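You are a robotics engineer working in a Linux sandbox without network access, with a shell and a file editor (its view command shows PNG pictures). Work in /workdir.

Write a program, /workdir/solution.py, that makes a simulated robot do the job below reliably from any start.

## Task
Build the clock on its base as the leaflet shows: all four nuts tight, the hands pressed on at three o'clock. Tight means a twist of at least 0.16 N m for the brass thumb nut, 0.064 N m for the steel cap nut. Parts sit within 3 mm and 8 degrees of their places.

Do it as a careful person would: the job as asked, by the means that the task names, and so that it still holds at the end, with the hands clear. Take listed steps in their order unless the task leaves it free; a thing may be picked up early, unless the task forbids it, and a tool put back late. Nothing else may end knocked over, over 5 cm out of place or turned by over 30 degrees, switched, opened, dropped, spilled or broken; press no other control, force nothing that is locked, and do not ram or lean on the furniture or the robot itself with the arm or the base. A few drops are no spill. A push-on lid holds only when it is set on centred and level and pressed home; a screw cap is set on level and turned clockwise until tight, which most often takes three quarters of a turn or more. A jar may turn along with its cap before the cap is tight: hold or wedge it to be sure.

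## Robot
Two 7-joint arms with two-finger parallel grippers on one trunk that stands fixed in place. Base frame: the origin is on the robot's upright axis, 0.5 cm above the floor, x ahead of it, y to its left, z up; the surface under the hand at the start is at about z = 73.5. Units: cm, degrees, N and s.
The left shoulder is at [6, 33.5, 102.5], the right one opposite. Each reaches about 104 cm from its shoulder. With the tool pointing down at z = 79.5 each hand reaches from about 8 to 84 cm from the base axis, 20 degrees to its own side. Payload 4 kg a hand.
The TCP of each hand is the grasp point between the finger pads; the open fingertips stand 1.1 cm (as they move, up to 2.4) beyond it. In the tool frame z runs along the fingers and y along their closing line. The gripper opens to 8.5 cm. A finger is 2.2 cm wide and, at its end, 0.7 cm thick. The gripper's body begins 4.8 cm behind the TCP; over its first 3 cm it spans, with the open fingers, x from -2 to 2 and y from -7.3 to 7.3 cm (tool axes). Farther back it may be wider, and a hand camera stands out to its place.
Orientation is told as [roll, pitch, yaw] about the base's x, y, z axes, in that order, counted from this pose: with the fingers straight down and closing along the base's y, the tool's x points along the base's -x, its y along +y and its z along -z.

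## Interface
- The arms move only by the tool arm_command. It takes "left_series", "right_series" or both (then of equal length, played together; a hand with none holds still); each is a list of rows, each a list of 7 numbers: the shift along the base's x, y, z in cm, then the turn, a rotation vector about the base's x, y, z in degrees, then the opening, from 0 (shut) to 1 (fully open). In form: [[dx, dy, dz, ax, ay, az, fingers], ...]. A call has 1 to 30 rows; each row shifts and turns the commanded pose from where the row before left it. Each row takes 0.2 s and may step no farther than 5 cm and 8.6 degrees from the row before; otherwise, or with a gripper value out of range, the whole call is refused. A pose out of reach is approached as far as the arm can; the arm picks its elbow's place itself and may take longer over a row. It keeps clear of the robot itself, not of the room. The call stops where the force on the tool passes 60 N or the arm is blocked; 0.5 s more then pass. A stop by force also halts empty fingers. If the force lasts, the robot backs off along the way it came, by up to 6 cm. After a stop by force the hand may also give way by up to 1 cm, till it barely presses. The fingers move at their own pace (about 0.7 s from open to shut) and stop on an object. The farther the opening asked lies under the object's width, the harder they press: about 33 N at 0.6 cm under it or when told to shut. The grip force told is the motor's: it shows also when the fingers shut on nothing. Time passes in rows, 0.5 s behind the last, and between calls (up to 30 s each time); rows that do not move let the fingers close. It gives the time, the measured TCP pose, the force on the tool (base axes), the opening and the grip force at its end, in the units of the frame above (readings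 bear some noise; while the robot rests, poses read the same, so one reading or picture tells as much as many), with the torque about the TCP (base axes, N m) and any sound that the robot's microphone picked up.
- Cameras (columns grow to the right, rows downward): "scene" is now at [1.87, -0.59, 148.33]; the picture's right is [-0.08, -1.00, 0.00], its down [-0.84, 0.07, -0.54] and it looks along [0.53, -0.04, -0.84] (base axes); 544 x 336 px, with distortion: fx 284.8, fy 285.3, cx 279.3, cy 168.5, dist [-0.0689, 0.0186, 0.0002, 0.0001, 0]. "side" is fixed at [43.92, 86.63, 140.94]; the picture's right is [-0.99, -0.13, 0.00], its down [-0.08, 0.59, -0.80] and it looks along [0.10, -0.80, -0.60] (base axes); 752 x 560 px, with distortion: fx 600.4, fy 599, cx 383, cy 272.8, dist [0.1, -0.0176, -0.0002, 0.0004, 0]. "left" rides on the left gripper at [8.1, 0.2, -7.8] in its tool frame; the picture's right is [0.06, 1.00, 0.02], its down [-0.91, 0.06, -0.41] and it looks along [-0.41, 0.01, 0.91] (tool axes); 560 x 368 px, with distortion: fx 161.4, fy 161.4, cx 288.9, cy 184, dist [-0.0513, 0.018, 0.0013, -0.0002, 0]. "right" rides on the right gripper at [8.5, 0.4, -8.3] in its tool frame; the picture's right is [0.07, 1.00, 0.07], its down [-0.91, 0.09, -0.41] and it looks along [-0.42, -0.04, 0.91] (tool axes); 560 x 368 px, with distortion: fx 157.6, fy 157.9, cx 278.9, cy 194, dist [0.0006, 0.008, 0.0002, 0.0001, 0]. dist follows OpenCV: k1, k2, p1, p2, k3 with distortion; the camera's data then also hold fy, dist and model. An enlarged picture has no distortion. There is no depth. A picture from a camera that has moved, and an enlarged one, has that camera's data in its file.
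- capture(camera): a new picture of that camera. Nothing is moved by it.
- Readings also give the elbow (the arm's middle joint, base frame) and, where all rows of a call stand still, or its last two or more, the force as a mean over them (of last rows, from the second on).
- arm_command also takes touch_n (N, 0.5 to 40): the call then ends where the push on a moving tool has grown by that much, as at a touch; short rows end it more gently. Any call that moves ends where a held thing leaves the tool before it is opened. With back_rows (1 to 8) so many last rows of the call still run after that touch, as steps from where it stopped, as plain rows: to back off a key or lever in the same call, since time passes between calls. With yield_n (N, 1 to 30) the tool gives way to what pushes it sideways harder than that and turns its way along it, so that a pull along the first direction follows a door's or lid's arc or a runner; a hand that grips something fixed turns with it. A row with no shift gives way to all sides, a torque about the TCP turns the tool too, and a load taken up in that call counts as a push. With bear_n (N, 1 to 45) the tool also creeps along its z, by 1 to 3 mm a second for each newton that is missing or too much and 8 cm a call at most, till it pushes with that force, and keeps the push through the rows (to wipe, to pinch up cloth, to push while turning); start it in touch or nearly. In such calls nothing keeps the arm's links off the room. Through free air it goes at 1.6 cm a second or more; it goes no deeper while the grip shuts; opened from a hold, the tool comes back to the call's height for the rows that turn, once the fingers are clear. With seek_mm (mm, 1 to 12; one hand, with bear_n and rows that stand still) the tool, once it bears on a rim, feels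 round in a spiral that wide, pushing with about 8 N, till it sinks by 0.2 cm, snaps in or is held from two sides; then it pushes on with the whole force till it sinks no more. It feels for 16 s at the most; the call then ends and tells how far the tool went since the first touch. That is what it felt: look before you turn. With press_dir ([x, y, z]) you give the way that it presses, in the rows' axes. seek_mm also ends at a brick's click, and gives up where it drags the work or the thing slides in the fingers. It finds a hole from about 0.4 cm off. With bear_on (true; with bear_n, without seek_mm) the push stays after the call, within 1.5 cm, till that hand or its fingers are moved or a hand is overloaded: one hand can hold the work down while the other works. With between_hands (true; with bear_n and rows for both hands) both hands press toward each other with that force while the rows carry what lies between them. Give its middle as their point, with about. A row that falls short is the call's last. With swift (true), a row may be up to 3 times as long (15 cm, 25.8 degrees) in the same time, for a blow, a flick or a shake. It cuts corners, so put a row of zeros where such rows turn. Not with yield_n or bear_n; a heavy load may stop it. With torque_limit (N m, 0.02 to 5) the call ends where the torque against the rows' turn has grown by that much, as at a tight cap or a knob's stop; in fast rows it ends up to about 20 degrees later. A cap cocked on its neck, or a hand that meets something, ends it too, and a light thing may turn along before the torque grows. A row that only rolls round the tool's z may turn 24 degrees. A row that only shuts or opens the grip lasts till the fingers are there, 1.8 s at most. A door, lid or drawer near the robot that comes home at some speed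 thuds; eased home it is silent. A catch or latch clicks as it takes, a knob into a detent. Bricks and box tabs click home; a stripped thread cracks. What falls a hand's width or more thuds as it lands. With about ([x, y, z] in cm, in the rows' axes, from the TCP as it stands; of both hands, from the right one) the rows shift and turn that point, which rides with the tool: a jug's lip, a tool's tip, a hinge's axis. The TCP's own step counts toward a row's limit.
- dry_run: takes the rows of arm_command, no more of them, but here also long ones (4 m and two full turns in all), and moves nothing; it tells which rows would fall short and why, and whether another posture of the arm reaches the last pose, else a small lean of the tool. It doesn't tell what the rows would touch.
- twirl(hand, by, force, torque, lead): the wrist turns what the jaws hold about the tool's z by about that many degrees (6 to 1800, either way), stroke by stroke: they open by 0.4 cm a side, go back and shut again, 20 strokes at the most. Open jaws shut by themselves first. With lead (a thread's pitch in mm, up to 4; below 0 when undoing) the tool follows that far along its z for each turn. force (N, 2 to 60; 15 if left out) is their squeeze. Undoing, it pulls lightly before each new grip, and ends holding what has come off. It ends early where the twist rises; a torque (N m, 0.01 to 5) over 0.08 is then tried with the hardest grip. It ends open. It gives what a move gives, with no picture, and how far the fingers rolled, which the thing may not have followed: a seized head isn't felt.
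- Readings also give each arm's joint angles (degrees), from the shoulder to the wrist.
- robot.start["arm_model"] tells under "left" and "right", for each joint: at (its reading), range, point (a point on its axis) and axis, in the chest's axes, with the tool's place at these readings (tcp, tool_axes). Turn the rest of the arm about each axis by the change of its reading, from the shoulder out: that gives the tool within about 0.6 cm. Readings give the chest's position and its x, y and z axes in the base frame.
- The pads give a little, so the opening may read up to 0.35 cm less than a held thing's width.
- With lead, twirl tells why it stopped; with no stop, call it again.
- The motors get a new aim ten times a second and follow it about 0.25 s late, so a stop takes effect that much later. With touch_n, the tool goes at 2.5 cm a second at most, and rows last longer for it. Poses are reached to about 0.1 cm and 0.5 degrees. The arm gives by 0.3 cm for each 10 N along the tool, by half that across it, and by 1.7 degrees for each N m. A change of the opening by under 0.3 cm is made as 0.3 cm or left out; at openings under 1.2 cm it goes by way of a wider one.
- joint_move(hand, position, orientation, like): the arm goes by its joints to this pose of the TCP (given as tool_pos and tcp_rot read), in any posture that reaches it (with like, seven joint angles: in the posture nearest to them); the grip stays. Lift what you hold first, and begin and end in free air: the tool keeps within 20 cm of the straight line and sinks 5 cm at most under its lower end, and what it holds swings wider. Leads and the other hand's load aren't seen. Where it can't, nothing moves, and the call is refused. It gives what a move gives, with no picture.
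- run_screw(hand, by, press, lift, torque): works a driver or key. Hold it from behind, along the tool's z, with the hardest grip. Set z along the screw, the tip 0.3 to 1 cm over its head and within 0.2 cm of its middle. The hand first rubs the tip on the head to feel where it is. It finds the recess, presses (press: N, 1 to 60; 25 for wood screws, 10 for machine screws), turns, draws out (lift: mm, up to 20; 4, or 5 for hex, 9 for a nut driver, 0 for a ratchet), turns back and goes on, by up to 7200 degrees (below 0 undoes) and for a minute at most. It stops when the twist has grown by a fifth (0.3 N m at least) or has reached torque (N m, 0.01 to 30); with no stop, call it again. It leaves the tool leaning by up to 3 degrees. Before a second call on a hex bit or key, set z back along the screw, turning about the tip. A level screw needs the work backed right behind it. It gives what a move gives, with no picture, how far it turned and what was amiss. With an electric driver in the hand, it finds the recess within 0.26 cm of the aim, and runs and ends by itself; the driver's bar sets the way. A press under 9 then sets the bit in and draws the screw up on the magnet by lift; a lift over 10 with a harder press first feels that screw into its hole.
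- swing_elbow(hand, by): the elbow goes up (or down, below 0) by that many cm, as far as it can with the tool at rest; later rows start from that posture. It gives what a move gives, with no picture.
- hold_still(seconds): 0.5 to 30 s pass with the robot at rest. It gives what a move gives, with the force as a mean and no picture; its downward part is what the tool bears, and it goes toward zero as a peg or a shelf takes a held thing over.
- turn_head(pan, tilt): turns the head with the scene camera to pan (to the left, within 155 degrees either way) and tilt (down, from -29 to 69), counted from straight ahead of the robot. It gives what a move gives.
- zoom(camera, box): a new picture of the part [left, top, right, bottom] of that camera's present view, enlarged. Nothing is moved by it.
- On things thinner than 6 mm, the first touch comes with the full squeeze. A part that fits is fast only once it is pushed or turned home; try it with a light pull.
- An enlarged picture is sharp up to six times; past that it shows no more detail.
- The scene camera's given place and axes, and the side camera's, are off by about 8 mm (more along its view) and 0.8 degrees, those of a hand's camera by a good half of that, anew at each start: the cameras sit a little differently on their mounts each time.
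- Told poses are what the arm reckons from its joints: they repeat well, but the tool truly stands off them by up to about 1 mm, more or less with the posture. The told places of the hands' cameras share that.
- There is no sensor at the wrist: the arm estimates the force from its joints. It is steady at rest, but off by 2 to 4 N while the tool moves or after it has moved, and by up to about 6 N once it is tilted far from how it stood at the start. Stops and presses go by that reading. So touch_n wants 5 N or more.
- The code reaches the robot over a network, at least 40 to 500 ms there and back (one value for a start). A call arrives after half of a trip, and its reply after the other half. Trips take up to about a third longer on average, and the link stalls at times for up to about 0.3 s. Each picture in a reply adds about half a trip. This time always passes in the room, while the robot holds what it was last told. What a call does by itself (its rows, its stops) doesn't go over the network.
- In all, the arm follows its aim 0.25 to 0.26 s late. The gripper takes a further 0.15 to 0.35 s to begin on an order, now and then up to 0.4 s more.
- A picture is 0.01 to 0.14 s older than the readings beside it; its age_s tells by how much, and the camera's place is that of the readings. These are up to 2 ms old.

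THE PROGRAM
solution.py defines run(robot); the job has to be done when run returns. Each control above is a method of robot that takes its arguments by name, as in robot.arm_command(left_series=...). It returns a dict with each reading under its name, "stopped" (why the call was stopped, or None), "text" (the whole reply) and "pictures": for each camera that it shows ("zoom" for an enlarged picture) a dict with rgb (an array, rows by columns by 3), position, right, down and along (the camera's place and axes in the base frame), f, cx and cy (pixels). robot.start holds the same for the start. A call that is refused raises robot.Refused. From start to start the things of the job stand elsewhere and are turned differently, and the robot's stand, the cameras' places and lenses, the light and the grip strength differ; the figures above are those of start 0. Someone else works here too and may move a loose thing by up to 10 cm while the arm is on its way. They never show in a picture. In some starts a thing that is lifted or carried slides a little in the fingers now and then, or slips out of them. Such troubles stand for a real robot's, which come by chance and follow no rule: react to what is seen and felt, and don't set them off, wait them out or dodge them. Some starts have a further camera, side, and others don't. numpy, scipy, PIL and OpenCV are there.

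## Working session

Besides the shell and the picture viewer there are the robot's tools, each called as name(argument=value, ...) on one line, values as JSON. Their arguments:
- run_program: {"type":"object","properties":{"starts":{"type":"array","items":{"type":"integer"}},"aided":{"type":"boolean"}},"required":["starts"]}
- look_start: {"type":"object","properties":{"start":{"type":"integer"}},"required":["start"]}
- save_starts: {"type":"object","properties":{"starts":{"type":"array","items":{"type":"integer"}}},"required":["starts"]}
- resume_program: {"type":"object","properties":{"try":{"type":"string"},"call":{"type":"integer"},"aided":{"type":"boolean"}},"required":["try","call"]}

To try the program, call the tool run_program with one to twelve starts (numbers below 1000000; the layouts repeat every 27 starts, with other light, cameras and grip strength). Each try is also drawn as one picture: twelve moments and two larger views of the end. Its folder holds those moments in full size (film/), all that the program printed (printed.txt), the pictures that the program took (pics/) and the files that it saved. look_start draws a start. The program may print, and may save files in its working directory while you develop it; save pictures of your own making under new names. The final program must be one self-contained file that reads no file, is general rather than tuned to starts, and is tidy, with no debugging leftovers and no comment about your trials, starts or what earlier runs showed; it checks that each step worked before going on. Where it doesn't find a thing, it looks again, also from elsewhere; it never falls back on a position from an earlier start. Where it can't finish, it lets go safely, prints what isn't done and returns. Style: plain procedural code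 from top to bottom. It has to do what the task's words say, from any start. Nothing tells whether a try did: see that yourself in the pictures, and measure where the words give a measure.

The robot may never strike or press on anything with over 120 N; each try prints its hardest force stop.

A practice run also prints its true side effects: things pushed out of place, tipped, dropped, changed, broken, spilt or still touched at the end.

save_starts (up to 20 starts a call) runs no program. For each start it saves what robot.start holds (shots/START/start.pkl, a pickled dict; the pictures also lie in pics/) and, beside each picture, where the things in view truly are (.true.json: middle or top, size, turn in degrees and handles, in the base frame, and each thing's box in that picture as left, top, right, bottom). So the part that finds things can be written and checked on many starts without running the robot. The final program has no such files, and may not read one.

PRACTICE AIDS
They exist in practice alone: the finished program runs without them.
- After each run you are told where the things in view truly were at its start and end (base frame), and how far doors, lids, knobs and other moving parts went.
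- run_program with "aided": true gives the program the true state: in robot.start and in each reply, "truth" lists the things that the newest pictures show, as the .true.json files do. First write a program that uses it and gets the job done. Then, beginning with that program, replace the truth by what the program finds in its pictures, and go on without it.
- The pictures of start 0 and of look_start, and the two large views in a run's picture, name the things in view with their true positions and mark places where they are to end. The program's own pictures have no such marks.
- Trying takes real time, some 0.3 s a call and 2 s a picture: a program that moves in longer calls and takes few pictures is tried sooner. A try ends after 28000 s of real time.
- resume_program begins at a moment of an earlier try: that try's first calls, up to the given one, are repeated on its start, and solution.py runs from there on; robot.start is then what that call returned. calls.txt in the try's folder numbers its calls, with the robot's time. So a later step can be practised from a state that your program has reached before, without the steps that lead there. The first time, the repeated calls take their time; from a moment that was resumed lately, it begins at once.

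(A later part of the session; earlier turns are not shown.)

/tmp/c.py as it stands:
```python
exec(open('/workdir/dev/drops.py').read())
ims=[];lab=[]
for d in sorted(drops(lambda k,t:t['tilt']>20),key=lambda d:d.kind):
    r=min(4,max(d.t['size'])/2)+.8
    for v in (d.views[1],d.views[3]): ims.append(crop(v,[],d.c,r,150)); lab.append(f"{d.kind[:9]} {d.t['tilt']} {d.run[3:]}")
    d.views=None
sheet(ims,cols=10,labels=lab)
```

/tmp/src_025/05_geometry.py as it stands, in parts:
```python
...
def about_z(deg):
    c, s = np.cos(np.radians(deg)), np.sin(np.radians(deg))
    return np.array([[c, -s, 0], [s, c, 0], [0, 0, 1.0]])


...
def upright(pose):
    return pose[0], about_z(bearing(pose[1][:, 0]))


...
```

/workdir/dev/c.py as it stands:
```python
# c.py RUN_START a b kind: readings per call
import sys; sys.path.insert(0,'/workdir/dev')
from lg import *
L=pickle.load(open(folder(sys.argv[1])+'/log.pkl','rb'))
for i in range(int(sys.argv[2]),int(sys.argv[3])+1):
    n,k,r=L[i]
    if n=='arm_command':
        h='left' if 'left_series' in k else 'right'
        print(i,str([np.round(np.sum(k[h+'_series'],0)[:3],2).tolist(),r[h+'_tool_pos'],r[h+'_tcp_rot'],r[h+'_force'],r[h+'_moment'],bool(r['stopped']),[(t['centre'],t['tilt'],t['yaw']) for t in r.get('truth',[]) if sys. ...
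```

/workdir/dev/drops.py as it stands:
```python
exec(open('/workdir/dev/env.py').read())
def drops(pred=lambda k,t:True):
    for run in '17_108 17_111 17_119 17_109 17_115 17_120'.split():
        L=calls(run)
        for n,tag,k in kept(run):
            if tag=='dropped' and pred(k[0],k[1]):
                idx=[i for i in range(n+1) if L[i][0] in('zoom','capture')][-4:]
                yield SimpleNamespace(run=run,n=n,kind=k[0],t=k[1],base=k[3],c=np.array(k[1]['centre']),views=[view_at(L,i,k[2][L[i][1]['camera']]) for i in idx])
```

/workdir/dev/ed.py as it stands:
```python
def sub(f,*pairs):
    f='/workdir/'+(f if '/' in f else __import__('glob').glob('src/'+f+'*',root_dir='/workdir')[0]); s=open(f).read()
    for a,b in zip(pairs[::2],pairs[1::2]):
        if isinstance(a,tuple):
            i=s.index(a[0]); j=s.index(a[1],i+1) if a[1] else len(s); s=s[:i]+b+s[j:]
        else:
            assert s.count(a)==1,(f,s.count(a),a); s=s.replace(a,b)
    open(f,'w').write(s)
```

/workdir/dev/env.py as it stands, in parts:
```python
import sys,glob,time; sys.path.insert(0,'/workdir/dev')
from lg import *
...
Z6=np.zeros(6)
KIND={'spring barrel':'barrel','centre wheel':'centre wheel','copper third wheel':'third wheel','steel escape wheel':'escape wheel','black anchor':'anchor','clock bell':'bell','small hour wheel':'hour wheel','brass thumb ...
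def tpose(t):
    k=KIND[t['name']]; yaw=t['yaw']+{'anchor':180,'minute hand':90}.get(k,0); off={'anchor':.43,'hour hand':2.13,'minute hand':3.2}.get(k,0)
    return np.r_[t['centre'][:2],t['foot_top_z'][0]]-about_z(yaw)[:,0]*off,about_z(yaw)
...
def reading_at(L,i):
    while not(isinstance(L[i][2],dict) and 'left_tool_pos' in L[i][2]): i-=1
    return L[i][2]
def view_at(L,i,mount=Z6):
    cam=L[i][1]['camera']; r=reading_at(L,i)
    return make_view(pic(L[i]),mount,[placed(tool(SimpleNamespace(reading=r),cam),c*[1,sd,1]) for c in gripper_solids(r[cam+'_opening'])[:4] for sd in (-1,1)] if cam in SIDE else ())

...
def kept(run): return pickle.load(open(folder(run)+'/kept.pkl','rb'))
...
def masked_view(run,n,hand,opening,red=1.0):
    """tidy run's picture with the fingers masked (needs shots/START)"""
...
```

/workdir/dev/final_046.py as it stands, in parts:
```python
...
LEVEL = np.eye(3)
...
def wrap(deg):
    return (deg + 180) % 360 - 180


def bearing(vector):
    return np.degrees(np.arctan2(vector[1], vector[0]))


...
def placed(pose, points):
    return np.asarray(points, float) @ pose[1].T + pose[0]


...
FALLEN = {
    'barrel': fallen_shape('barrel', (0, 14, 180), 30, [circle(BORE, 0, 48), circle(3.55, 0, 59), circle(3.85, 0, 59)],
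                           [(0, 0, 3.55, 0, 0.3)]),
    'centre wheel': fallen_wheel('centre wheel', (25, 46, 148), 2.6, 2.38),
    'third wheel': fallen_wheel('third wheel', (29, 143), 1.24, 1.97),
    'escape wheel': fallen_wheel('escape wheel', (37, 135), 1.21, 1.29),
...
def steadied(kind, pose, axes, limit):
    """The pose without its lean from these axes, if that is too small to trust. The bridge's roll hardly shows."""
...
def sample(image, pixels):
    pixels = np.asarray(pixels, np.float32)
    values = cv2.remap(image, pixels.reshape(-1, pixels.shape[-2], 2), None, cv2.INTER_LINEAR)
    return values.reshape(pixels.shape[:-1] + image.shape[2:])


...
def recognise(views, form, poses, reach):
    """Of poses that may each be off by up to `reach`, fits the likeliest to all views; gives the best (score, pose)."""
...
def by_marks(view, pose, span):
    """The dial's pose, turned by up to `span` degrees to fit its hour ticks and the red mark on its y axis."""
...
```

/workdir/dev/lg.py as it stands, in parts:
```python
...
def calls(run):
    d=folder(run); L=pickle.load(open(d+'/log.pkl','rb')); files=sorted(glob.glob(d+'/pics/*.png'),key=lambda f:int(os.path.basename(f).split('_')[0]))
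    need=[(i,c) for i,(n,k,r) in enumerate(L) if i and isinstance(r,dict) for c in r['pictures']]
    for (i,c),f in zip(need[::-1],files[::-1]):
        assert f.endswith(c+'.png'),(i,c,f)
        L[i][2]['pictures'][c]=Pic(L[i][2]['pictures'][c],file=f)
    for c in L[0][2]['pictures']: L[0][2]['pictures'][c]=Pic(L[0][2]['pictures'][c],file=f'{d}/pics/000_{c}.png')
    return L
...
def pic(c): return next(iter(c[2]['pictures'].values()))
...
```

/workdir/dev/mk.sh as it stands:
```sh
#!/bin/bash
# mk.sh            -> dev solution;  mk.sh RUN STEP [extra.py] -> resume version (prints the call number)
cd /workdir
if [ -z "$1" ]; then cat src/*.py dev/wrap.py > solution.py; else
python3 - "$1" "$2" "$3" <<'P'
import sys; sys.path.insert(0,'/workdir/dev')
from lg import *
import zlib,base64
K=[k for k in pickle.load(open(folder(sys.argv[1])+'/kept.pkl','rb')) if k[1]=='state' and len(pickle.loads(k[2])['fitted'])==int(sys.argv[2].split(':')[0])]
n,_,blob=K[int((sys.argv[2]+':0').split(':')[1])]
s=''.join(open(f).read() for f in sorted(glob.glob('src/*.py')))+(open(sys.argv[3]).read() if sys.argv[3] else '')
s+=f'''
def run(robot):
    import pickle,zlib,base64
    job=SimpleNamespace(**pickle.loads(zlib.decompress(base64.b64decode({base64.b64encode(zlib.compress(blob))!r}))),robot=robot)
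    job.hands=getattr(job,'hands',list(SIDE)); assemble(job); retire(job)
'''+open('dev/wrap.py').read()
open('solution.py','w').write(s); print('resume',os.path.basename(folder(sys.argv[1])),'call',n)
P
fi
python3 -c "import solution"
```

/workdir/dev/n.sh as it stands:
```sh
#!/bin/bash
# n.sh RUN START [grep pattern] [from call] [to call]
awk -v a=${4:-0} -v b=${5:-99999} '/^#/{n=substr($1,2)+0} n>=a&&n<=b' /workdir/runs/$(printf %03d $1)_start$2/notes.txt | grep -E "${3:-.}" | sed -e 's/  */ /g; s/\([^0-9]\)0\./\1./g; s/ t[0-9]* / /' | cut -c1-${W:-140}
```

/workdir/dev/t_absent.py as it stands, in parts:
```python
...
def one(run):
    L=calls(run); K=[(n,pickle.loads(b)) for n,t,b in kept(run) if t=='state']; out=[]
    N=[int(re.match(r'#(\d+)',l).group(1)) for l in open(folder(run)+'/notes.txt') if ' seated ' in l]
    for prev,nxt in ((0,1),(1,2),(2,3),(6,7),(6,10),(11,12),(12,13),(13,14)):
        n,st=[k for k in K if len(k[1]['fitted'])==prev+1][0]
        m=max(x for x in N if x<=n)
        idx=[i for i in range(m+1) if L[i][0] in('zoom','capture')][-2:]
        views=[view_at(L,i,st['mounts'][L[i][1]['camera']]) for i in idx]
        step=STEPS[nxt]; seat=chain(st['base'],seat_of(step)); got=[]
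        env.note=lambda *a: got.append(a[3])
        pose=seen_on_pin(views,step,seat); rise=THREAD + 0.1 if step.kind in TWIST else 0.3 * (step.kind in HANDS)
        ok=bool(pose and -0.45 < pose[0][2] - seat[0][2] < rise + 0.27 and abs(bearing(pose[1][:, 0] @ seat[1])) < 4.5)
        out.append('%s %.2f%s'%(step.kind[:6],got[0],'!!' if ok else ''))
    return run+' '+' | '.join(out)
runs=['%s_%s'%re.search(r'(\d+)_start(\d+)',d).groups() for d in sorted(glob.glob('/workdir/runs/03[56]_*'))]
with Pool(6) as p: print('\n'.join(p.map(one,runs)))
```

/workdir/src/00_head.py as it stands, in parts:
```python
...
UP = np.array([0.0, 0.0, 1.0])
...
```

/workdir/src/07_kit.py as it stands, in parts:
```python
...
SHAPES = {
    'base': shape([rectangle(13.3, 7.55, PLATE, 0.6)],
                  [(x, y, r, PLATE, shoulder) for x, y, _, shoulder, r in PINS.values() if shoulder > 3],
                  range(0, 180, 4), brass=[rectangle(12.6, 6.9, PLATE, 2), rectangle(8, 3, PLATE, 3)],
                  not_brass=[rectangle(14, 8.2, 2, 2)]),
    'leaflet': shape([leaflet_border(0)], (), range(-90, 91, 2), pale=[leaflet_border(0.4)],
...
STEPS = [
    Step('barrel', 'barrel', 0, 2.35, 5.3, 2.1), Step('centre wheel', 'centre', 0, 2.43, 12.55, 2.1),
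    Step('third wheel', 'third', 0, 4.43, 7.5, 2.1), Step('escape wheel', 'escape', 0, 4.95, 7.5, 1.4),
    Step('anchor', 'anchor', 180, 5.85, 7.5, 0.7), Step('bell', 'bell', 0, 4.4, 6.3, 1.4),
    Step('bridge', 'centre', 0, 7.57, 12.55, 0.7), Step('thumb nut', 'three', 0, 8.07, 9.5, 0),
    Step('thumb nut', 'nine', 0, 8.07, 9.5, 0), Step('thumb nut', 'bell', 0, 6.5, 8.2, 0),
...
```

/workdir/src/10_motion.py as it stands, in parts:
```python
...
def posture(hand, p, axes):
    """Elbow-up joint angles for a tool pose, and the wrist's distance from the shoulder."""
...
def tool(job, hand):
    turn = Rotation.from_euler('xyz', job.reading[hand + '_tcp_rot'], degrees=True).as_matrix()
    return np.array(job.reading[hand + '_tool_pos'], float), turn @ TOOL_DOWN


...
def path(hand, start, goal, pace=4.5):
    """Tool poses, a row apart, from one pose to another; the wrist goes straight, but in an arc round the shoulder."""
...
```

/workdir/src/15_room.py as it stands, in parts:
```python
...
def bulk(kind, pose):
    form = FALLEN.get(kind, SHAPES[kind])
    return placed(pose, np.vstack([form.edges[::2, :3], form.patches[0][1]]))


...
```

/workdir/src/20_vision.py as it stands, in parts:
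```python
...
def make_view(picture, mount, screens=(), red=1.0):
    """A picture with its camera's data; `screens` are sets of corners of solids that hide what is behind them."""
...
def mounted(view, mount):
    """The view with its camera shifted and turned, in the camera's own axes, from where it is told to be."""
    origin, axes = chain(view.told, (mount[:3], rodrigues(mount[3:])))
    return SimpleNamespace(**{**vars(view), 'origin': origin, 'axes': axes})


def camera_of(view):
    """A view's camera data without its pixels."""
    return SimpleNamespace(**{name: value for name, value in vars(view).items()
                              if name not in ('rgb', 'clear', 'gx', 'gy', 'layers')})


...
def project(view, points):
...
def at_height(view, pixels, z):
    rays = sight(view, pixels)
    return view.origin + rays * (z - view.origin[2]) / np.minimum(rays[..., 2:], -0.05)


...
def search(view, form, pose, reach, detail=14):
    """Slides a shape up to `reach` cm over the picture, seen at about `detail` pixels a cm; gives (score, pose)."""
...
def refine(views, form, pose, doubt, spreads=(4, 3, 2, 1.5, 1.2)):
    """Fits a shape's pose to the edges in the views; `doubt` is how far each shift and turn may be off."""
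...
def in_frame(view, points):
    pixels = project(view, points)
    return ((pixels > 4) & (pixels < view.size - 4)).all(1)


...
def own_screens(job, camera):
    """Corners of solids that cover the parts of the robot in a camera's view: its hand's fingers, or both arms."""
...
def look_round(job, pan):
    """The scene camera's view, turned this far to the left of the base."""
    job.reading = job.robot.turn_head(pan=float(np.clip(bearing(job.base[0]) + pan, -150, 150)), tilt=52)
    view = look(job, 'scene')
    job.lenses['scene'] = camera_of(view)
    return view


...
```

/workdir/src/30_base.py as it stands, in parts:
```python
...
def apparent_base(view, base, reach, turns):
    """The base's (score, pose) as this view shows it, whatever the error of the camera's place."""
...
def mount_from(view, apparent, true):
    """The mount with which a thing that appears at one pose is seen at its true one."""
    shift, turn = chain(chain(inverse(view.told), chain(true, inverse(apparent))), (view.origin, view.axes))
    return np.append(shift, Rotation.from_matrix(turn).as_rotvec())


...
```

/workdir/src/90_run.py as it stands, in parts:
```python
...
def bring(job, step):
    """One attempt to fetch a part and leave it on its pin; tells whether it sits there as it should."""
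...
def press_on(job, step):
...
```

View /tmp/a.png

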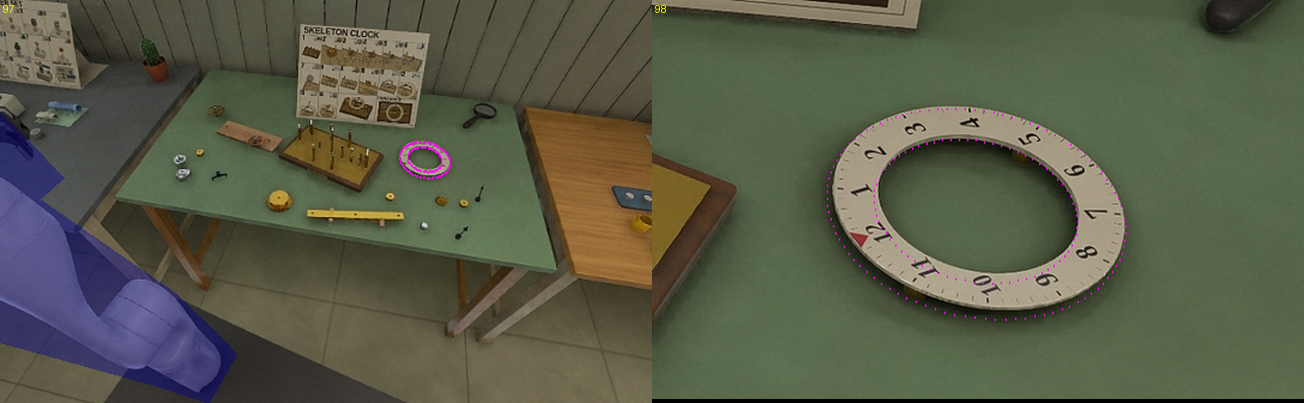

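```bash
cd /workdir; sed -n 1,50p src/30_base.py; cat > /tmp/t.py <<'P'
import sys; sys.path.insert(0,'/workdir/dev')
from env import *
from multiprocessing import Pool
def one(run):
    L=calls(run); K=[k for k in kept(run) if k[1]=='state']
    if K: st=pickle.loads(K[0][2]); base=st['base']; red=st['reds']['scene']; n=K[0][0]
    else: base=(np.array([73.75,30.33,74.92]),about_z(-97.3)); red=.889; n=116
    c=[i for i in range(n) if L[i][0]=='turn_head'][-1]; i=c-1
    assert L[i][0]=='zoom'
    v=make_view(pic(L[i]),Z6,own_screens(SimpleNamespace(reading=reading_at(L,i)),'scene'),red)
    s,app=apparent_base(v,base,4,(-2,0,2))
    out=[]
    ms=[mount_from(v,app,base)]
    for d in (2e-3,1e-3,1e-4):
        _,a2=refine([v],SHAPES['base'],upright(app),[1,1,1,d,d,.02],(6,4,3,2,1.5,1.2)); ms.append(mount_from(v,a2,base))
    T=[(KIND[t['name']],tpose(t)) for t in L[c+1][2]['truth'] if t['name'] in KIND and t['name']!='clock base']
    # observed pixel of each part in the close ups
    obs=[]
    for j in range(c+2,n+1):
        if L[j][0]!='zoom' or L[j][1]['camera']!='scene': break
        w=make_view(pic(L[j]),ms[0],(),red)
        for k,p in T:
            if in_frame(w,bulk(k,p)).all() and k not in('bridge','dial'):
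                sc,q=search(w,SHAPES[k],p,2)
                if sc>.6: obs.append((camera_of(w),project(w,q[0]+UP),p[0]+UP))
    for m in ms:
        e=[norm(at_height(mounted(w,m),u,P[2])-P) for w,u,P in obs]
        out+= [np.mean(e),np.max(e),norm(m[:3])]
    return run,np.array(out)
runs=[os.path.basename(d)[1:].replace('start','') for d in sorted(glob.glob('/workdir/runs/04[458]_*'))]
with Pool(4) as p: R=p.map(one,runs)
for r,o in R: print(r,o.round(2))
print(np.mean([o for _,o in R],0))
P
time python3 /tmp/t.py
```

```text
# ---------------------------------------------------------------- the base and the cameras' mounts

def pin_tip(base, name):
    return placed(base, PINS[name][:3])


def sight_pins(job, hand, base, names, reach):
    """The tips of these pins that the hand's camera shows clearly, as (view, name, pixel)."""
    tips = np.array([pin_tip(base, name) for name in names]).reshape(-1, 3)
    sightings = []
    for view, group in close_ups(job, hand, tips, 0.8 + reach):
        for k in group:
            if sample(view.clear, project(view, tips[k] + circle(0.5, 0, 8)[:, :3])).min() > 0.5:
                _, pose = search(view, SHAPES['pin'], (tips[k], LEVEL), reach, 50)
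                score, pose = refine([view], SHAPES['pin'], pose, [0.1, 0.1] + [1e-4] * 4, (2, 1.5, 1))
                if score > 0.4:
                    sightings.append((camera_of(view), names[k], project(view, pose[0])))
    return sightings


def adjust(sightings, mount, base, mount_doubt, base_doubt):
    """The camera mount and base pose that explain the sightings best, and each sighting's miss in cm."""
    def state(x):
        return mount + x[:6], (base[0] + x[6:9], about_z(x[9]) @ base[1])

    def misses(x):
        new_mount, new_base = state(x)
        views = {id(view): mounted(view, new_mount) for view, _, _ in sightings}
        return np.array([(project(views[id(view)], pin_tip(new_base, name)) - pixel)
                         / pixels_per_cm(view, pin_tip(base, name)) for view, name, pixel in sightings])

    doubt = np.concatenate([mount_doubt, base_doubt])
    x = np.zeros(10)
    for tolerance in (1.0, 0.2, 0.07, 0.05):
        weight = 1 / np.hypot(1, norm(misses(x), axis=1, keepdims=True) / tolerance)
        x = least_squares(lambda y: np.append(misses(y) * weight / 0.04, y / doubt), x, x_scale=doubt).x
    return *state(x), norm(misses(x), axis=1)


MOUNT_DOUBT = np.array([0.5, 0.5, 0.5, 0.012, 0.012, 0.012])


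def apparent_base(view, base, reach, turns):
    """The base's (score, pose) as this view shows it, whatever the error of the camera's place."""
    form = SHAPES['base']
    starts = ranked(search(view, form, shifted(turned(base, turn), UP * rise), reach, 5)
                    for turn in turns for rise in np.arange(-2.8, 2.9, 0.7))
    fits = [refine([view], form, pose, [1, 1, 1, 0.02, 0.02, 0.03], (3, 2, 1.5, 1.2, 1)) for _, pose in starts[:8]]
    return max(fits, key=lambda result: result[0] * search(view, form, result[1], 0, 5)[0])

44_356 [0.29 0.47 0.58 0.3  0.48 0.68 0.3  0.48 0.76 0.31 0.48 0.82]
44_378 [0.14 0.32 1.61 0.16 0.48 1.66 0.17 0.5  1.76 0.17 0.51 1.78]
44_379 [0.12 0.24 0.86 0.11 0.2  1.17 0.13 0.22 1.28 0.13 0.24 1.33]
44_380 [0.09 0.23 1.13 0.11 0.32 1.25 0.13 0.37 1.35 0.13 0.4  1.41]
44_381 [0.13 0.24 1.52 0.14 0.27 0.97 0.14 0.29 0.81 0.13 0.29 0.79]
44_382 [0.26 0.47 2.14 0.21 0.39 1.75 0.2  0.35 1.54 0.19 0.34 1.47]
44_383 [0.12 0.21 1.87 0.13 0.22 1.65 0.14 0.26 1.55 0.15 0.27 1.5 ]
44_384 [0.23 0.44 1.32 0.26 0.41 1.43 0.29 0.49 1.52 0.3  0.56 1.56]
44_385 [0.29 0.88 3.58 0.13 0.29 0.71 0.13 0.27 0.63 0.13 0.27 0.63]
44_386 [0.09 0.17 1.27 0.1  0.2  0.92 0.13 0.24 0.88 0.14 0.27 0.87]
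44_387 [0.19 0.31 1.88 0.24 0.6  1.12 0.27 0.74 1.23 0.27 0.75 1.23]
44_388 [0.12 0.29 1.42 0.29 0.5  1.48 0.31 0.58 1.67 0.32 0.61 1.71]
45_378 [0.15 0.31 1.61 0.18 0.51 1.68 0.2  0.56 1.78 0.2  0.57 1.8 ]
45_389 [0.12 0.25 2.3  0.11 0.22 1.95 0.1  0.2  1.97 0.1  0.19 2.  ]
45_390 [0.13 0.21 1.04 0.19 0.55 2.21 0.26 0.61 2.45 0.28 0.64 2.5 ]
45_391 [0.16 0.36 1.49 0.19 0.42 1.66 0.2  0.47 1.77 0.19 0.47 1.8 ]
45_392 [0.11 0.27 1.54 0.34 0.75 2.24 0.43 0.95 2.43 0.51 1.03 2.37]
45_393 [0.34 0.58 2.44 0.26 0.36 2.48 0.25 0.37 2.48 0.25 0.37 2.47]
45_394 [0.27 0.33 0.98 0.24 0.32 0.32 0.24 0.38 0.41 0.24 0.41 0.48]
45_395 [0.13 0.2  0.9  0.11 0.18 1.1  0.12 0.21 1.3  0.13 0.23 1.36]
45_396 [0.11 0.2  1.78 0.15 0.26 1.48 0.18 0.34 1.5  0.19 0.35 1.53]
45_397 [0.13 0.3  1.06 0.13 0.27 0.94 0.15 0.26 1.05 0.16 0.26 1.11]
45_398 [0.12 0.27 1.01 0.15 0.27 0.87 0.16 0.32 0.81 0.17 0.34 0.79]
45_399 [0.1  0.19 1.86 0.16 0.37 2.17 0.2  0.49 2.44 0.22 0.54 2.5 ]
48_404 [0.41 0.86 3.12 0.23 0.53 0.96 0.25 0.56 1.09 0.27 0.59 1.17]
[0.174 0.344 1.612 0.186 0.375 1.394 0.204 0.42  1.457 0.212 0.438 1.48 ]
real	0m22.602s
user	0m39.074s
sys	0m4.294s
```

```bash
cd /workdir/dev; python3 - <<'P'
from ed import sub
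sub('40','''def by_marks(view, pose, span):''','''def by_marks(views, pose, span):''',
'''    turns = np.arange(-span, span, 0.15)
''','''    turns = np.arange(-span, span, 0.15)
    score = np.zeros(len(turns))
''',
'''    pixels = project(view, placed(pose, [ticks @ about_z(turn).T for turn in turns]))
    colour = sample(cv2.GaussianBlur(np.log(view.rgb.astype(np.float32) + 6), (0, 0), 1.0), pixels)
    seen = sample(cv2.erode(view.clear, np.ones((9, 9))), pixels) > 0.99
    dark = np.clip(np.median(colour[seen, 1]) - colour[..., 1], -0.2, 0.8) * seen
    red = (colour[..., 0] - colour[..., 1]) * seen
    score = dark[:, 3:].sum(1) / (seen[:, 3:].sum(1) + 1) + np.minimum(red[:, :3], 0.5).mean(1)
''','''    for view in views:
        pixels = project(view, placed(pose, [ticks @ about_z(turn).T for turn in turns]))
        colour = sample(cv2.GaussianBlur(np.log(view.rgb.astype(np.float32) + 6), (0, 0), 1.0), pixels)
        seen = sample(cv2.erode(view.clear, np.ones((9, 9))), pixels) > 0.99
        if seen.any():
            colour = (colour - np.median(colour[seen], 0)) * seen[..., None]
            dark, red = np.clip(-colour[..., 1], -0.2, 0.8), np.minimum(colour[..., 0] - colour[..., 1], 0.5)
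            score += dark[:, 3:].sum(1) / (seen[:, 3:].sum(1) + 1) + red[:, :3].mean(1)
''',
"by_marks(view, pose, 180)","by_marks([view], pose, 180)",
"by_marks(views[0], pose, 180)","by_marks(views, pose, 180)")
sub('50',"by_marks(views[-1], pose, 12)","by_marks(views[-1:], pose, 12)")
P
cd ..; grep -n by_marks src/*.py | cut -c1-120; cat > /tmp/t.py <<'P'
import sys; sys.path.insert(0,'/workdir/dev')
from env import *
import importlib.util
sp=importlib.util.spec_from_file_location('old','/workdir/dev/final_046.py'); old=importlib.util.module_from_spec(sp); sp.loader.exec_module(old)
for ns in ((865,867,869),(893,895,897),(1207,1209,1211)):
    V=[masked_view('46_404',n,'left',8.5,.91) for n in ns]
    s,p=recognise(V,FALLEN['dial'],[(np.array([84,3,74.6]),LEVEL)],3); p=steadied('dial',p,LEVEL,3)
    print(ns,round(s,2),round(bearing(by_marks(V,p,180)[1][:,0]),1))
for d in sorted(glob.glob('/workdir/runs/04[45]_*')):
    run=os.path.basename(d)[1:].replace('start',''); L=calls(run); o=[]
    for n,tag,k in kept(run):
        if tag in('in hand','inspect') and k[0]=='dial':
            i=[i for i in range(n+1) if L[i][0] in('zoom','capture')][-1]; v=view_at(L,i,k[2]); p=k[3] if tag=='in hand' else k[1]
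            o.append(round(float(wrap(bearing(by_marks([v],p,12)[1][:,0])-bearing(old.by_marks(v,p,12)[1][:,0]))),2))
    print(run,o,end='; ')
P
python3 /tmp/t.py; echo; W=200 dev/n.sh 44 383 '' | grep -A28 "== minute" | cut -c1-200
```

```text
src/40_survey.py:58:def by_marks(views, pose, span):
src/40_survey.py:80:    return score, by_marks([view], pose, 180) if kind == 'dial' else pose
src/40_survey.py:210:    pose = by_marks(views, pose, 180) if kind == 'dial' else pose
src/50_handling.py:26:    return score, by_marks(views[-1:], pose, 12) if kind == 'dial' else pose
(865, 867, 869) 0.79 46.0
(893, 895, 897) 0.8 46.0
(1207, 1209, 1211) 0.74 46.0
44_356 [0.0, 0.0, 0.0, 0.0]; 44_378 [0.0, 0.0, 0.0, 0.0]; 44_379 [0.0, 0.0, 0.0, 0.0]; 44_380 [0.0, 0.0, 0.0, 0.0]; 44_381 [0.0, 0.0, 0.0, 0.0]; 44_382 [0.0, 0.0, 0.0, 0.0]; 44_383 [0.0, 0.0, 0.0, 0.0]; 44_384 [0.0, 0.0, 0.0, 0.0]; 44_385 [0.0, 0.0, 0.0, 0.0]; 44_386 [0.0, 0.0, 0.0, 0.0]; 44_387 [0.0, 0.0, 0.0, 0.0]; 44_388 [0.0, 0.0, 0.0, 0.0]; 45_378 [0.0, 0.0, 0.0, 0.0]; 45_389 [0.0, 0.0, 0.0, 0.0]; 45_390 [0.0, 0.0, 0.0, 0.0]; 45_391 [0.0, 0.0, 0.0, 0.0]; 45_392 [0.0, 0.0, 0.0, 0.0, 0.0]; 45_393 [0.0, 0.0, 0.0, 0.0]; 45_394 [0.0, 0.0, 0.0, 0.0]; 45_395 [0.0, 0.0, 0.0, 0.0, 0.0]; 45_396 [0.0, 0.0, 0.0, 0.0]; 45_397 [0.0, 0.0, 0.0, 0.0]; 45_398 [0.0, 0.0, 0.0, 0.0]; 45_399 [0.0, 0.0, 0.0, 0.0]; 
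#1186 == minute hand centre direct right 2.16 [-136.5 12. . ] [45.96 12. ] 1.45 2.85
#1188 spot minute hand .77 off [.03 . .07] .2 tilt 0
#1192 inspect minute hand .79 off [ .03 -.02 -.11] .3 tilt 0 lean .0
#1195 take minute hand [ .1 -. -. ] 1.39 False
#1197 in hand minute hand .67 [-.04 -.02 -.01] lean .0 off [ .09 .01 -.1 ] .8 tilt 0 1.39
#1204 locate 5 [.01 .02 .02] [.01 . .03] off [.06 . .01] tilt 0
#1205 in hand minute hand .68 [-.01 .04 . ] lean .1 off [-.04 .01 -.05] .6 tilt 0 1.39
#1208 in hand minute hand .7 [-.01 -.03 -.05] lean 3.53 off [-.03 .02 -.15] .5 tilt 0 1.39
#1211 settle 3 .04 -.0
#1212 gate 0 -.49 [-2.2, 1.1, -2.4]
#1213 lowered .07 0 [-2.5, .8, -1.6] 1.39
#1219 seated minute hand 2 .75 [-.04 .01 .15] .59 true off [.05 .06 .56] -.5 tilt 6
#1224 settle 3 .03 -.0
#1226 >> ['heard: snap']
#1226 press 12 [ .07 .09 -.04] heard: snap .52 [-2.7, .0, 3.1]
#1233 seated minute hand 2 .74 [-. .01 -.02] -4.97 true off [ .01 -.05 .06] 5.5 tilt 0
#1235 ANCHOR .81 3.24 off [-.03 .02 .08] -.3 tilt 1
#1235 state 14
#1235 == cap nut centre direct right 1.33 [40. 12. -.] [18.47 12. ] 1.8 3.2
#1237 spot cap nut .49 off [. .03 .07] tilt 0
#1241 inspect cap nut .68 off [-.02 .06 .02] tilt 0 lean .0
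#1244 take cap nut [ .01 -.05 . ] 1.77 False
#1246 in hand cap nut .79 [-.01 -.03 -. ] lean .0 off [.01 .04 .02] tilt 0 1.77
#1253 locate 6 [.02 .02 .03] [-.01 . -.03] off [ .05 . -.02] tilt 0
#1254 in hand cap nut .77 [.02 .02 . ] lean .31 off [ .06 -.01 .07] tilt 1 1.77
#1257 in hand cap nut .73 [-.02 .01 -. ] lean .22 off [ .02 .03 -.05] tilt 0 1.77
#1260 settle 3 .02 .0
#1261 gate 0 -.34 [-.7, 2.7, .2]
#1263 lowered .76 0 [-.3, 2.8, -2.1] 1.77
```

```bash
cd /workdir; cat > /tmp/t.py <<'P'
import sys,re; sys.path.insert(0,'/workdir/dev')
from env import *
rows=[]
for d in sorted(glob.glob('/workdir/runs/04[45]_*')):
    run=os.path.basename(d)[1:].replace('start',''); L=calls(run); N=open(d+'/notes.txt').read().split('\n')
    kind=None
    done=set()
    for l in N:
        m=re.match(r'#(\d+) t\d+ == (\w+ hand) centre direct (\w+)',l)
        if m: kind,hand=m[2],m[3]
        m=re.match(r'#(\d+) t\d+ press (\d+)',l)
        if m and kind not in done:
            done.add(kind); n=int(m[1])
            def tr(rng,k):
                for i in rng:
                    for t in L[i][2].get('truth') or []:
                        if L[i][0] in('zoom','capture') and KIND.get(t['name'])==k: return t
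            a,b=tr(range(n,0,-1),kind),tr(range(n+2,len(L)),kind); B=tr(range(n,0,-1),'base')
            T=tool(SimpleNamespace(reading=L[n][2]),hand); blade=tpose(a)[1]
            ax=blade.T@T[1]
            rows.append((kind[:4],round(wrap(bearing(ax[:,1]))%180),round(bearing(ax[:,2])),round(np.degrees(np.arccos(-ax[2,2]))),round(wrap(a['yaw']-B['yaw'])),round(wrap(b['yaw']-B['yaw'])),a['tilt'],run))
print('kind closing-line, tool z dir, tilt, before, after, tilt before')
for r in sorted(rows): print(*r,end=' | ')
P
python3 /tmp/t.py; python3 dev/c.py 44_383 1219 1228 'minute hand' | cut -c1-220
```

```text
kind closing-line, tool z dir, tilt, before, after, tilt before
hour 22 111 12 1 1 0 45_390 | hour 22 112 0 1 1 0 45_389 | hour 22 112 12 0 0 0 45_397 | hour 22 112 12 0 0 0 45_399 | hour 22 112 12 1 1 0 45_391 | hour 22 112 22 0 0 0 44_387 | hour 23 87 0 0 0 0 45_398 | hour 23 113 12 0 0 0 44_381 | hour 24 114 22 -1 -1 0 45_396 | hour 66 93 0 1 1 0 44_386 | hour 67 -68 0 0 0 0 44_378 | hour 67 -24 22 0 0 0 45_392 | hour 67 157 12 -1 -1 0 44_383 | hour 67 157 22 0 -1 0 44_379 | hour 68 -22 0 0 0 0 45_378 | hour 68 156 12 0 0 0 44_356 | hour 112 -131 0 1 1 0 45_393 | hour 112 139 0 0 0 0 44_382 | hour 113 23 33 0 0 0 44_385 | hour 156 68 12 1 1 0 45_394 | hour 157 66 12 1 1 0 44_388 | hour 157 67 22 1 1 0 44_384 | hour 157 69 12 0 0 0 44_380 | hour 157 69 12 0 0 0 45_395 | minu 22 22 0 1 2 6 45_398 | minu 23 86 0 0 -1 6 45_393 | minu 67 -21 12 0 0 6 44_380 | minu 68 -22 12 -1 -1 6 45_392 | minu 112 21 22 1 1 6 44_379 | minu 112 22 12 0 1 6 45_399 | minu 112 22 12 1 1 6 44_381 | minu 112 22 22 1 2 6 45_396 | minu 112 22 32 1 2 6 44_385 | minu 112 23 12 1 2 6 45_391 | minu 112 23 22 0 0 6 44_382 | minu 113 -157 0 0 0 6 45_378 | minu 113 23 22 -1 0 6 44_387 | minu 114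 25 12 -1 1 6 44_384 | minu 115 51 0 -2 -1 6 45_389 | minu 154 64 12 3 2 6 45_395 | minu 154 64 22 3 2 6 45_397 | minu 156 64 12 2 2 6 44_388 | minu 156 65 12 1 1 6 45_394 | minu 157 -5 0 1 1 6 45_390 | minu 157 66 12 1 1 6 44_356 | minu 157 67 12 0 -6 6 44_383 | 1220 [[6.87,7.09,-0.06],[78.53,-9.16,90.26],[0.0,12.0,-133.9],[-2.2,0.4,-2.9],[-0.18,-0.57,0.15],False,[([81.1,-10.8,84.4],6,-111.0)]]
1221 [[0.0,0.0,-2.13],[78.54,-9.21,88.21],[0.0,12.0,-133.9],[-0.9,0.9,-1.5],[-0.25,-0.39,0.16],False,[([81.1,-10.8,84.4],6,-111.0)]]
1222 [[0.02,0.02,0.0],[78.59,-9.18,88.18],[0.0,12.0,-133.9],[-0.6,0.4,-1.8],[0.01,-0.25,0.24],False,[([81.1,-10.8,84.4],6,-111.0)]]
1223 [[-0.02,-0.0,0.0],[78.59,-9.21,88.2],[0.0,12.0,-133.9],[-0.4,0.2,-1.8],[-0.02,-0.19,0.26],False,[([81.1,-10.8,84.4],6,-111.0)]]
1224 [[-0.02,0.01,0.0],[78.55,-9.16,88.23],[0.0,12.0,-133.9],[-0.6,0.6,-2.6],[-0.05,-0.21,0.22],False,[([81.1,-10.8,84.4],6,-111.0)]]
1225 [[0.0,0.0,0.0],[78.55,-9.16,88.23],[0.0,12.0,-133.9],[-0.5,0.6,-2.4],[-0.03,-0.18,0.22],False,[([81.1,-10.8,84.4],6,-111.0)]]
1226 [[0.0,0.0,-1.08],[78.61,-9.11,87.64],[0.0,12.4,-133.8],[-2.7,0.0,3.1],[0.01,-0.19,0.17],False,[([81.0,-11.0,84.6],0,-117.0)]]
1227 [[0.0,0.0,1.2],[78.62,-9.11,87.63],[-0.1,12.2,-133.8],[3.0,1.7,-8.7],[0.08,-0.38,0.21],False,[([81.0,-11.0,84.6],0,-117.0)]]
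1228 [[0.0,0.0,0.0],[78.61,-9.11,87.62],[-0.1,12.2,-133.8],[-1.3,0.5,-3.0],[-0.04,-0.28,0.21],False,[([81.0,-11.0,84.6],0,-117.0)]]
```

```bash
cd /workdir; grep -h " press " runs/04[45]_*/notes.txt | sed -E 's/.*press ([0-9]+) \[[^]]*\] (heard: [a-z, :]*)? ?([0-9.]+) .*/\1:\3/' | tr '\n' ' '; echo; python3 - <<'P'
import sys; sys.path.insert(0,'/workdir/dev')
from env import *
L=calls('44_383')
for i in range(1224,1231):
    n,k,r=L[i]
    if n=='arm_command': print(i,{a:(np.round(b,3).tolist() if len(str(b))<150 else (len(b),np.round(b[0],3).tolist())) for a,b in k.items()},r['right_tool_pos'],r['right_opening'],r['right_grasp_force'],r['stopped'],r['right_joint angles'],[l[:150] for l in r['text'].split('\n') if not l.startswith(('left_', 'right_', 'time', 'chest', 'head'))])
P
grep -n "^def grip" -A14 src/10_motion.py;  grep -n "^def shift_by" -A10 src/10_motion.py
```

```text
12:0.75 22:0.72 12:0.63 22:0.72 12:0.71 22:0.71 12:0.6 12:0.68 22:0.68 12:0.77 22:0.59 12:0.68 22:0.77 12:0.72 12:0.72 12:0.73 22:0.73 12:0.69 22:0.73 12:0.61 22:0.67 12:0.52 12:0.64 22:0.76 12:0.68 22:0.72 12:0.68 22:0.71 12:0.71 22:0.82 12:0.77 12:0.75 12:0.63 22:0.69 12:0.68 22:0.76 12:0.72 22:0.8 12:0.68 22:0.68 12:0.77 22:0.56 12:0.68 22:0.71 12:0.71 12:0.71 22:0.75 12:0.71 12:0.73 22:0.81 12:0.67 22:0.73 12:0.65 12:0.72 12:0.75 12:0.75 12:0.72 22:0.79 12:0.67 12:0.67 22:0.77 12:0.72 22:0.79 12:0.72 22:0.75 12:0.72 22:0.75 12:0.76 22:0.76 12:0.72 22:0.76 12:0.67 22:0.7 12:0.64 22:0.7 12:0.73 22:0.73 12:0.73 22:0.76 
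1224 {'right_series': (3, [-0.017, 0.01, 0.3, -0.0, 0.0, -0.0, 0.235])} [78.55, -9.16, 88.23] 2.0 0.0 None [13.6, 69.9, -15.0, 18.4, 8.4, 81.6, 28.2] ["right joints allow a turn about the tool's z of: [210.0, -150.0]"]
1225 {'right_series': [[0.0, 0.0, 0.0, 0.0, 0.0, 0.0, 0.082]]} [78.55, -9.16, 88.23] 0.81 0.1 None [13.6, 69.9, -15.0, 18.4, 8.4, 81.6, 28.2] ["right joints allow a turn about the tool's z of: [210.0, -150.0]"]
1226 {'right_series': (9, [-0.0, -0.0, -0.135, 0.0, 0.0, 0.0, 0.082]), 'touch_n': 12} [78.61, -9.11, 87.64] 0.52 39.6 None [13.2, 69.4, -15.1, 20.7, 8.3, 79.5, 28.1] ["right joints allow a turn about the tool's z of: [210.0, -150.0]", 'heard: snap']
1227 {'right_series': [[0.0, 0.0, 1.2, 0.0, 0.0, 0.0, 0.082], [0.0, 0.0, 0.0, 0.0, 0.0, 0.0, 0.082]]} [78.62, -9.11, 87.63] 0.52 39.8 None [13.3, 69.6, -15.1, 20.1, 8.3, 80.1, 28.2] ["right joints allow a turn about the tool's z of: [210.0, -150.0]"]
1228 {'right_series': [[0.0, 0.0, 0.0, 0.0, 0.0, 0.0, 0.235]]} [78.61, -9.11, 87.62] 2.0 0.0 None [13.3, 69.7, -15.0, 20.0, 8.3, 80.1, 28.2] ["right joints allow a turn about the tool's z of: [210.0, -150.0]"]
1229 {'right_series': (5, [0.0, 0.0, 0.78, 0.0, 0.0, 0.0, 0.235])} [78.52, -9.11, 91.33] 2.0 0.0 None [14.5, 70.7, -14.7, 10.6, 8.1, 88.3, 28.7] ["right joints allow a turn about the tool's z of: [200.0, -140.0]"]
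65:def grip(job, hand, opening):
66-    job.opening[hand] = min(opening, WIDEST)
67-    send(job, hand, [STILL])
68-    return job.reading[hand + '_opening']
69-
70-
71-def path(hand, start, goal, pace=4.5):
72-    """Tool poses, a row apart, from one pose to another; the wrist goes straight, but in an arc round the shoulder."""
73-    first, last = tool_angles(hand, *start), tool_angles(hand, *goal)
74-    wrists = np.array([(p - WRIST * axes[:, 2] - SHOULDER[hand])[:2] for p, axes in (start, goal)])
75-
76-    def at(part):
77-        axes, shares = tool_axes(*(first + part * (last - first))), np.array([1 - part, part])
78-        out = max(norm(shares @ wrists), min(46, shares @ norm(wrists, axis=1)))
79-        wrist = out * about_z(shares @ bearing(wrists.T))[:2, 0]
103:def shift_by(job, hand, shift, pace=1.5, **options):
104-    count = int(norm(shift) / pace) + 1
105-    return send(job, hand, [[*(shift / count), 0, 0, 0]] * count + [STILL], **options)
106-
107-
108-def joint_move(job, hand, p, axes):
109-    """Goes by the joints to a pose, elbow up; tells whether there was a way."""
110-    turn = Rotation.from_matrix(axes @ TOOL_DOWN).as_euler('xyz', degrees=True)
111-    with suppress(job.robot.Refused):
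112-        job.reading = job.robot.joint_move(hand=hand, position=p.tolist(), orientation=turn.tolist(),
113-                                           like=posture(hand, p, axes)[0].tolist())
```

```bash
cd /workdir; sed -n 1,52p src/70_anchor.py; sed -n 40,64p src/10_motion.py
```

```text
# ---------------------------------------------------------------- parts that point

def turn_of(view, form, seat, span):
    """By how many degrees, up to `span`, the view shows a shape turned from its seat."""
    _, pose = best_of(search(view, form, turned(seat, turn), 0.4, 30) for turn in range(-span, span + 1, 2))
    _, pose = refine([view], form, pose, [0.1, 0.1, 0.1, 1e-4, 1e-4, 0.05])
    note('ANCHOR' if span < 90 else 'HAND', _, bearing(pose[1][:, 0] @ seat[1]))
    return bearing(pose[1][:, 0] @ seat[1])


def shows_three(job):
    seats = {kind: chain(job.base, seat) for kind, seat in job.fitted}
    view = view_from_above(job, placed(seats['dial'], [2, 2, 0]), bulk('dial', seats['dial']), 0.5)
    return all(abs(turn_of(view, SHAPES[kind], seats[kind], 180)) < 8 for kind in HANDS)


def anchor_turn(job, seat):
    """By how many degrees the anchor is askew, as its arms on either side of the bridge show."""
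    view = view_from_above(job, placed(seat, [-3, 0, 0]), bulk('anchor arms', seat), 1)
    return turn_of(view, SHAPES['anchor arms'], seat, 14)


def push_anchor(job, seat):
    """Squares the anchor by pushing on the backs of both its arms, with the fingers astride the bridge."""
    around, ways = obstacles(job), []
    for hand, side, tilt, roll in product(job.hands, (1, -1), range(-36, 37, 12), (0, 6, -6)):
        axes = seat[1] @ tool_axes(90 - 90 * side, tilt, roll)
        pose = placed(seat, [-0.55, 0, -0.1 - abs(roll) / 30]) - axes @ [1.1 * side, 0, fingertip(3.8)], axes
        cost = reach_cost(job, hand, pose, NO_LOAD) + crowding(room(around, pose, 3.8))
        ways.append((cost + abs(tilt) / 12 + abs(roll) / 4, hand, pose))
    cost, hand, pose = cheapest(ways)
    note('PUSH', cost, hand, tool_angles(hand, *pose))
    if cost < np.inf:
        job.opening[hand] = 3.8
        travel(job, hand, pose)
        if lower(job, hand, pose[0][2]) < 0.15:
            shift_by(job, hand, 0.8 * seat[1][:, 0], 0.15, touch_n=10)
            note('pushed', placed(inverse(seat), tool(job, hand)[0]) - placed(inverse(seat), pose[0]), job.reading[hand + '_force'])
            shift_by(job, hand, -0.6 * seat[1][:, 0], 0.15)
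        shift_by(job, hand, 5 * UP)


def keep_anchor_straight(job):
    """The anchor turns freely, and work on the clock can jolt it round; tells whether it is straight."""
    seat = chain(job.base, dict(job.fitted)['anchor'])
    for _ in range(2):
        if abs(anchor_turn(job, seat)) < 4.5:
            return True
        push_anchor(job, seat)
    return abs(anchor_turn(job, seat)) < 8


    from_other = min(norm((point - SHOULDER[hand] * [1, -1, 1])[:2]) for point in (p, p - WRIST * axes[:, 2]))
    if not (29 < span < 72.6 and 14 < q[5] < 112 and abs(q[4]) < 125 and abs(q[6]) < 165 and abs(q[0]) < 120
            and from_other > 19):
        return np.inf
    over = [(span - 69) / 4, (38 - span) / 8, (28 - q[5]) / 12, (abs(q[4]) - 80) / 40, (abs(q[6]) - 100) / 60,
            (30 - from_other) / 6]
    return sum(max(0.0, x) ** 2 for x in over)


def tool(job, hand):
    turn = Rotation.from_euler('xyz', job.reading[hand + '_tcp_rot'], degrees=True).as_matrix()
    return np.array(job.reading[hand + '_tool_pos'], float), turn @ TOOL_DOWN


def send(job, hand, steps, **options):
    """Plays rows of shifts and turns at the present opening; tells why they stopped, if they did."""
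    rows = [[float(x) for x in step] + [float(job.opening[hand] / WIDEST)] for step in steps]
    for first in range(0, len(rows), 30):
        job.reading = job.robot.arm_command(**{hand + '_series': rows[first:first + 30]}, **options)
        job.heard += ''.join(row for row in job.reading['text'].splitlines() if row.startswith('heard'))
        if job.reading['stopped'] or 'out of reach' in job.reading['text']:
            return job.reading['stopped'] or 'out of reach'
    return None
```

```bash
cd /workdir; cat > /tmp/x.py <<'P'
def assemble(job):
    step=STEPS[13]
    bring(job,step); press_on(job,step)
def retire(job): pass
P
dev/mk.sh 44_383 13 /tmp/x.py; sed -n 1,40p src/10_motion.py
```

```text
resume 044_start383 call 1186
# ---------------------------------------------------------------- arms

def tool_axes(heading, tilt, roll=0.0):
    """Tool axes as columns: the camera's side faces `heading`, and the fingers lean that way by `tilt`."""
    lean = rodrigues([0, -np.radians(tilt), 0]) @ rodrigues([np.radians(roll), 0, 0])
    return about_z(heading) @ lean @ np.diag([1.0, -1, -1])


def azimuth(hand, p):
    return bearing(np.asarray(p)[:2] - SHOULDER[hand][:2])


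def tool_angles(hand, p, axes):
    """Heading, tilt and roll, with the heading counted on the side that the wrist can turn through."""
    heading, pitch, roll = Rotation.from_matrix(axes @ np.diag([1.0, -1, -1])).as_euler('ZYX', degrees=True)
    ahead = azimuth(hand, p - WRIST * axes[:, 2])
    return np.array([ahead + wrap(heading - ahead), -pitch, roll])


def posture(hand, p, axes):
    """Elbow-up joint angles for a tool pose, and the wrist's distance from the shoulder."""
    z = axes[:, 2]
    wrist = p - WRIST * z - SHOULDER[hand]
    span = norm(wrist)
    d = np.clip(span, UPPER_ARM - FOREARM + 0.1, UPPER_ARM + FOREARM - 0.01)
    turn = np.arctan2(wrist[1], wrist[0])
    rise = np.arcsin(wrist[2] / span) + np.arccos((UPPER_ARM ** 2 + d * d - FOREARM ** 2) / (2 * UPPER_ARM * d))
    bend = np.arccos((d * d - UPPER_ARM ** 2 - FOREARM ** 2) / (2 * UPPER_ARM * FOREARM))
    plane = about_z(np.degrees(turn)) @ rodrigues([0, np.pi / 2 - rise + bend, 0])
    m = plane.T @ axes @ np.diag([-1.0, -1, 1])
    side = SIDE[hand]
    joints = [-side * turn, np.pi / 2 - rise, 0, bend, side * np.arctan2(m[1, 2], m[0, 2]),
              np.arccos(np.clip(m[2, 2], -1, 1)), side * np.arctan2(m[2, 1], -m[2, 0])]
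    return np.degrees(joints), span


def strain(hand, p, axes):
    """How awkward a tool pose is for the arm; infinite where it is out of reach."""
    q, span = posture(hand, p, axes)
    from_other = min(norm((point - SHOULDER[hand] * [1, -1, 1])[:2]) for point in (p, p - WRIST * axes[:, 2]))
```

```bash
cd /workdir; cat > /tmp/t.py <<'P'
import sys,re; sys.path.insert(0,'/workdir/dev')
from env import *
rows=[]
for d in sorted(glob.glob('/workdir/runs/04[45]_*')+glob.glob('/workdir/runs/03[56]_*')):
    run=os.path.basename(d)[1:].replace('start',''); L=calls(run); N=open(d+'/notes.txt').read().split('\n')
    done=set()
    for l in N:
        m=re.match(r'#(\d+) t\d+ == (\w+ hand) centre direct (\w+)',l)
        if m: kind,hand=m[2],m[3]
        m=re.match(r'#(\d+) t\d+ press (\d+)',l)
        if m and kind not in done:
            done.add(kind); n=int(m[1])
            a,b=[tool(SimpleNamespace(reading=L[i][2]),hand) for i in(n-1,n)]
            rows.append((L[n-1][2][hand+'_joint angles'][3],round(posture(hand,*a)[1],1),kind[0],round(norm((b[0]-a[0])[:2]),2),L[n-1][2][hand+'_opening'],L[n][2][hand+'_opening'],round(L[n][2][hand+'_grasp_force']),run))
rows.sort()
for r in rows[:8]: print(*r)
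print(np.percentile([r[3] for r in rows],[50,75,90,100]), len(rows)); print([r for r in rows if r[6]>10])
P
python3 /tmp/t.py | sed 's/np.float64//g'
```

```text
18.4 72.6 m 0.08 0.81 0.52 40 44_383
18.9 72.5 m 0.05 0.73 0.76 0 35_329
19.9 72.5 h 0.0 0.75 0.75 0 36_343
19.9 72.5 h 0.03 0.72 0.76 1 45_397
20.0 72.5 h 0.04 0.61 0.61 1 44_383
20.6 72.3 m 0.04 0.6 0.63 1 44_356
21.1 72.4 m 0.03 0.63 0.63 0 44_387
21.7 72.2 h 0.06 0.69 0.69 0 35_329
[0.04 0.06 0.08 0.18] 93
[(18.4, (72.6), 'm', (0.08), 0.81, 0.52, 40, '44_383'), (27.6, (71.4), 'h', (0.18), 0.8, 0.6, 24, '44_379'), (61.9, (63.3), 'h', (0.05), 0.8, 0.6, 24, '35_320')]
```

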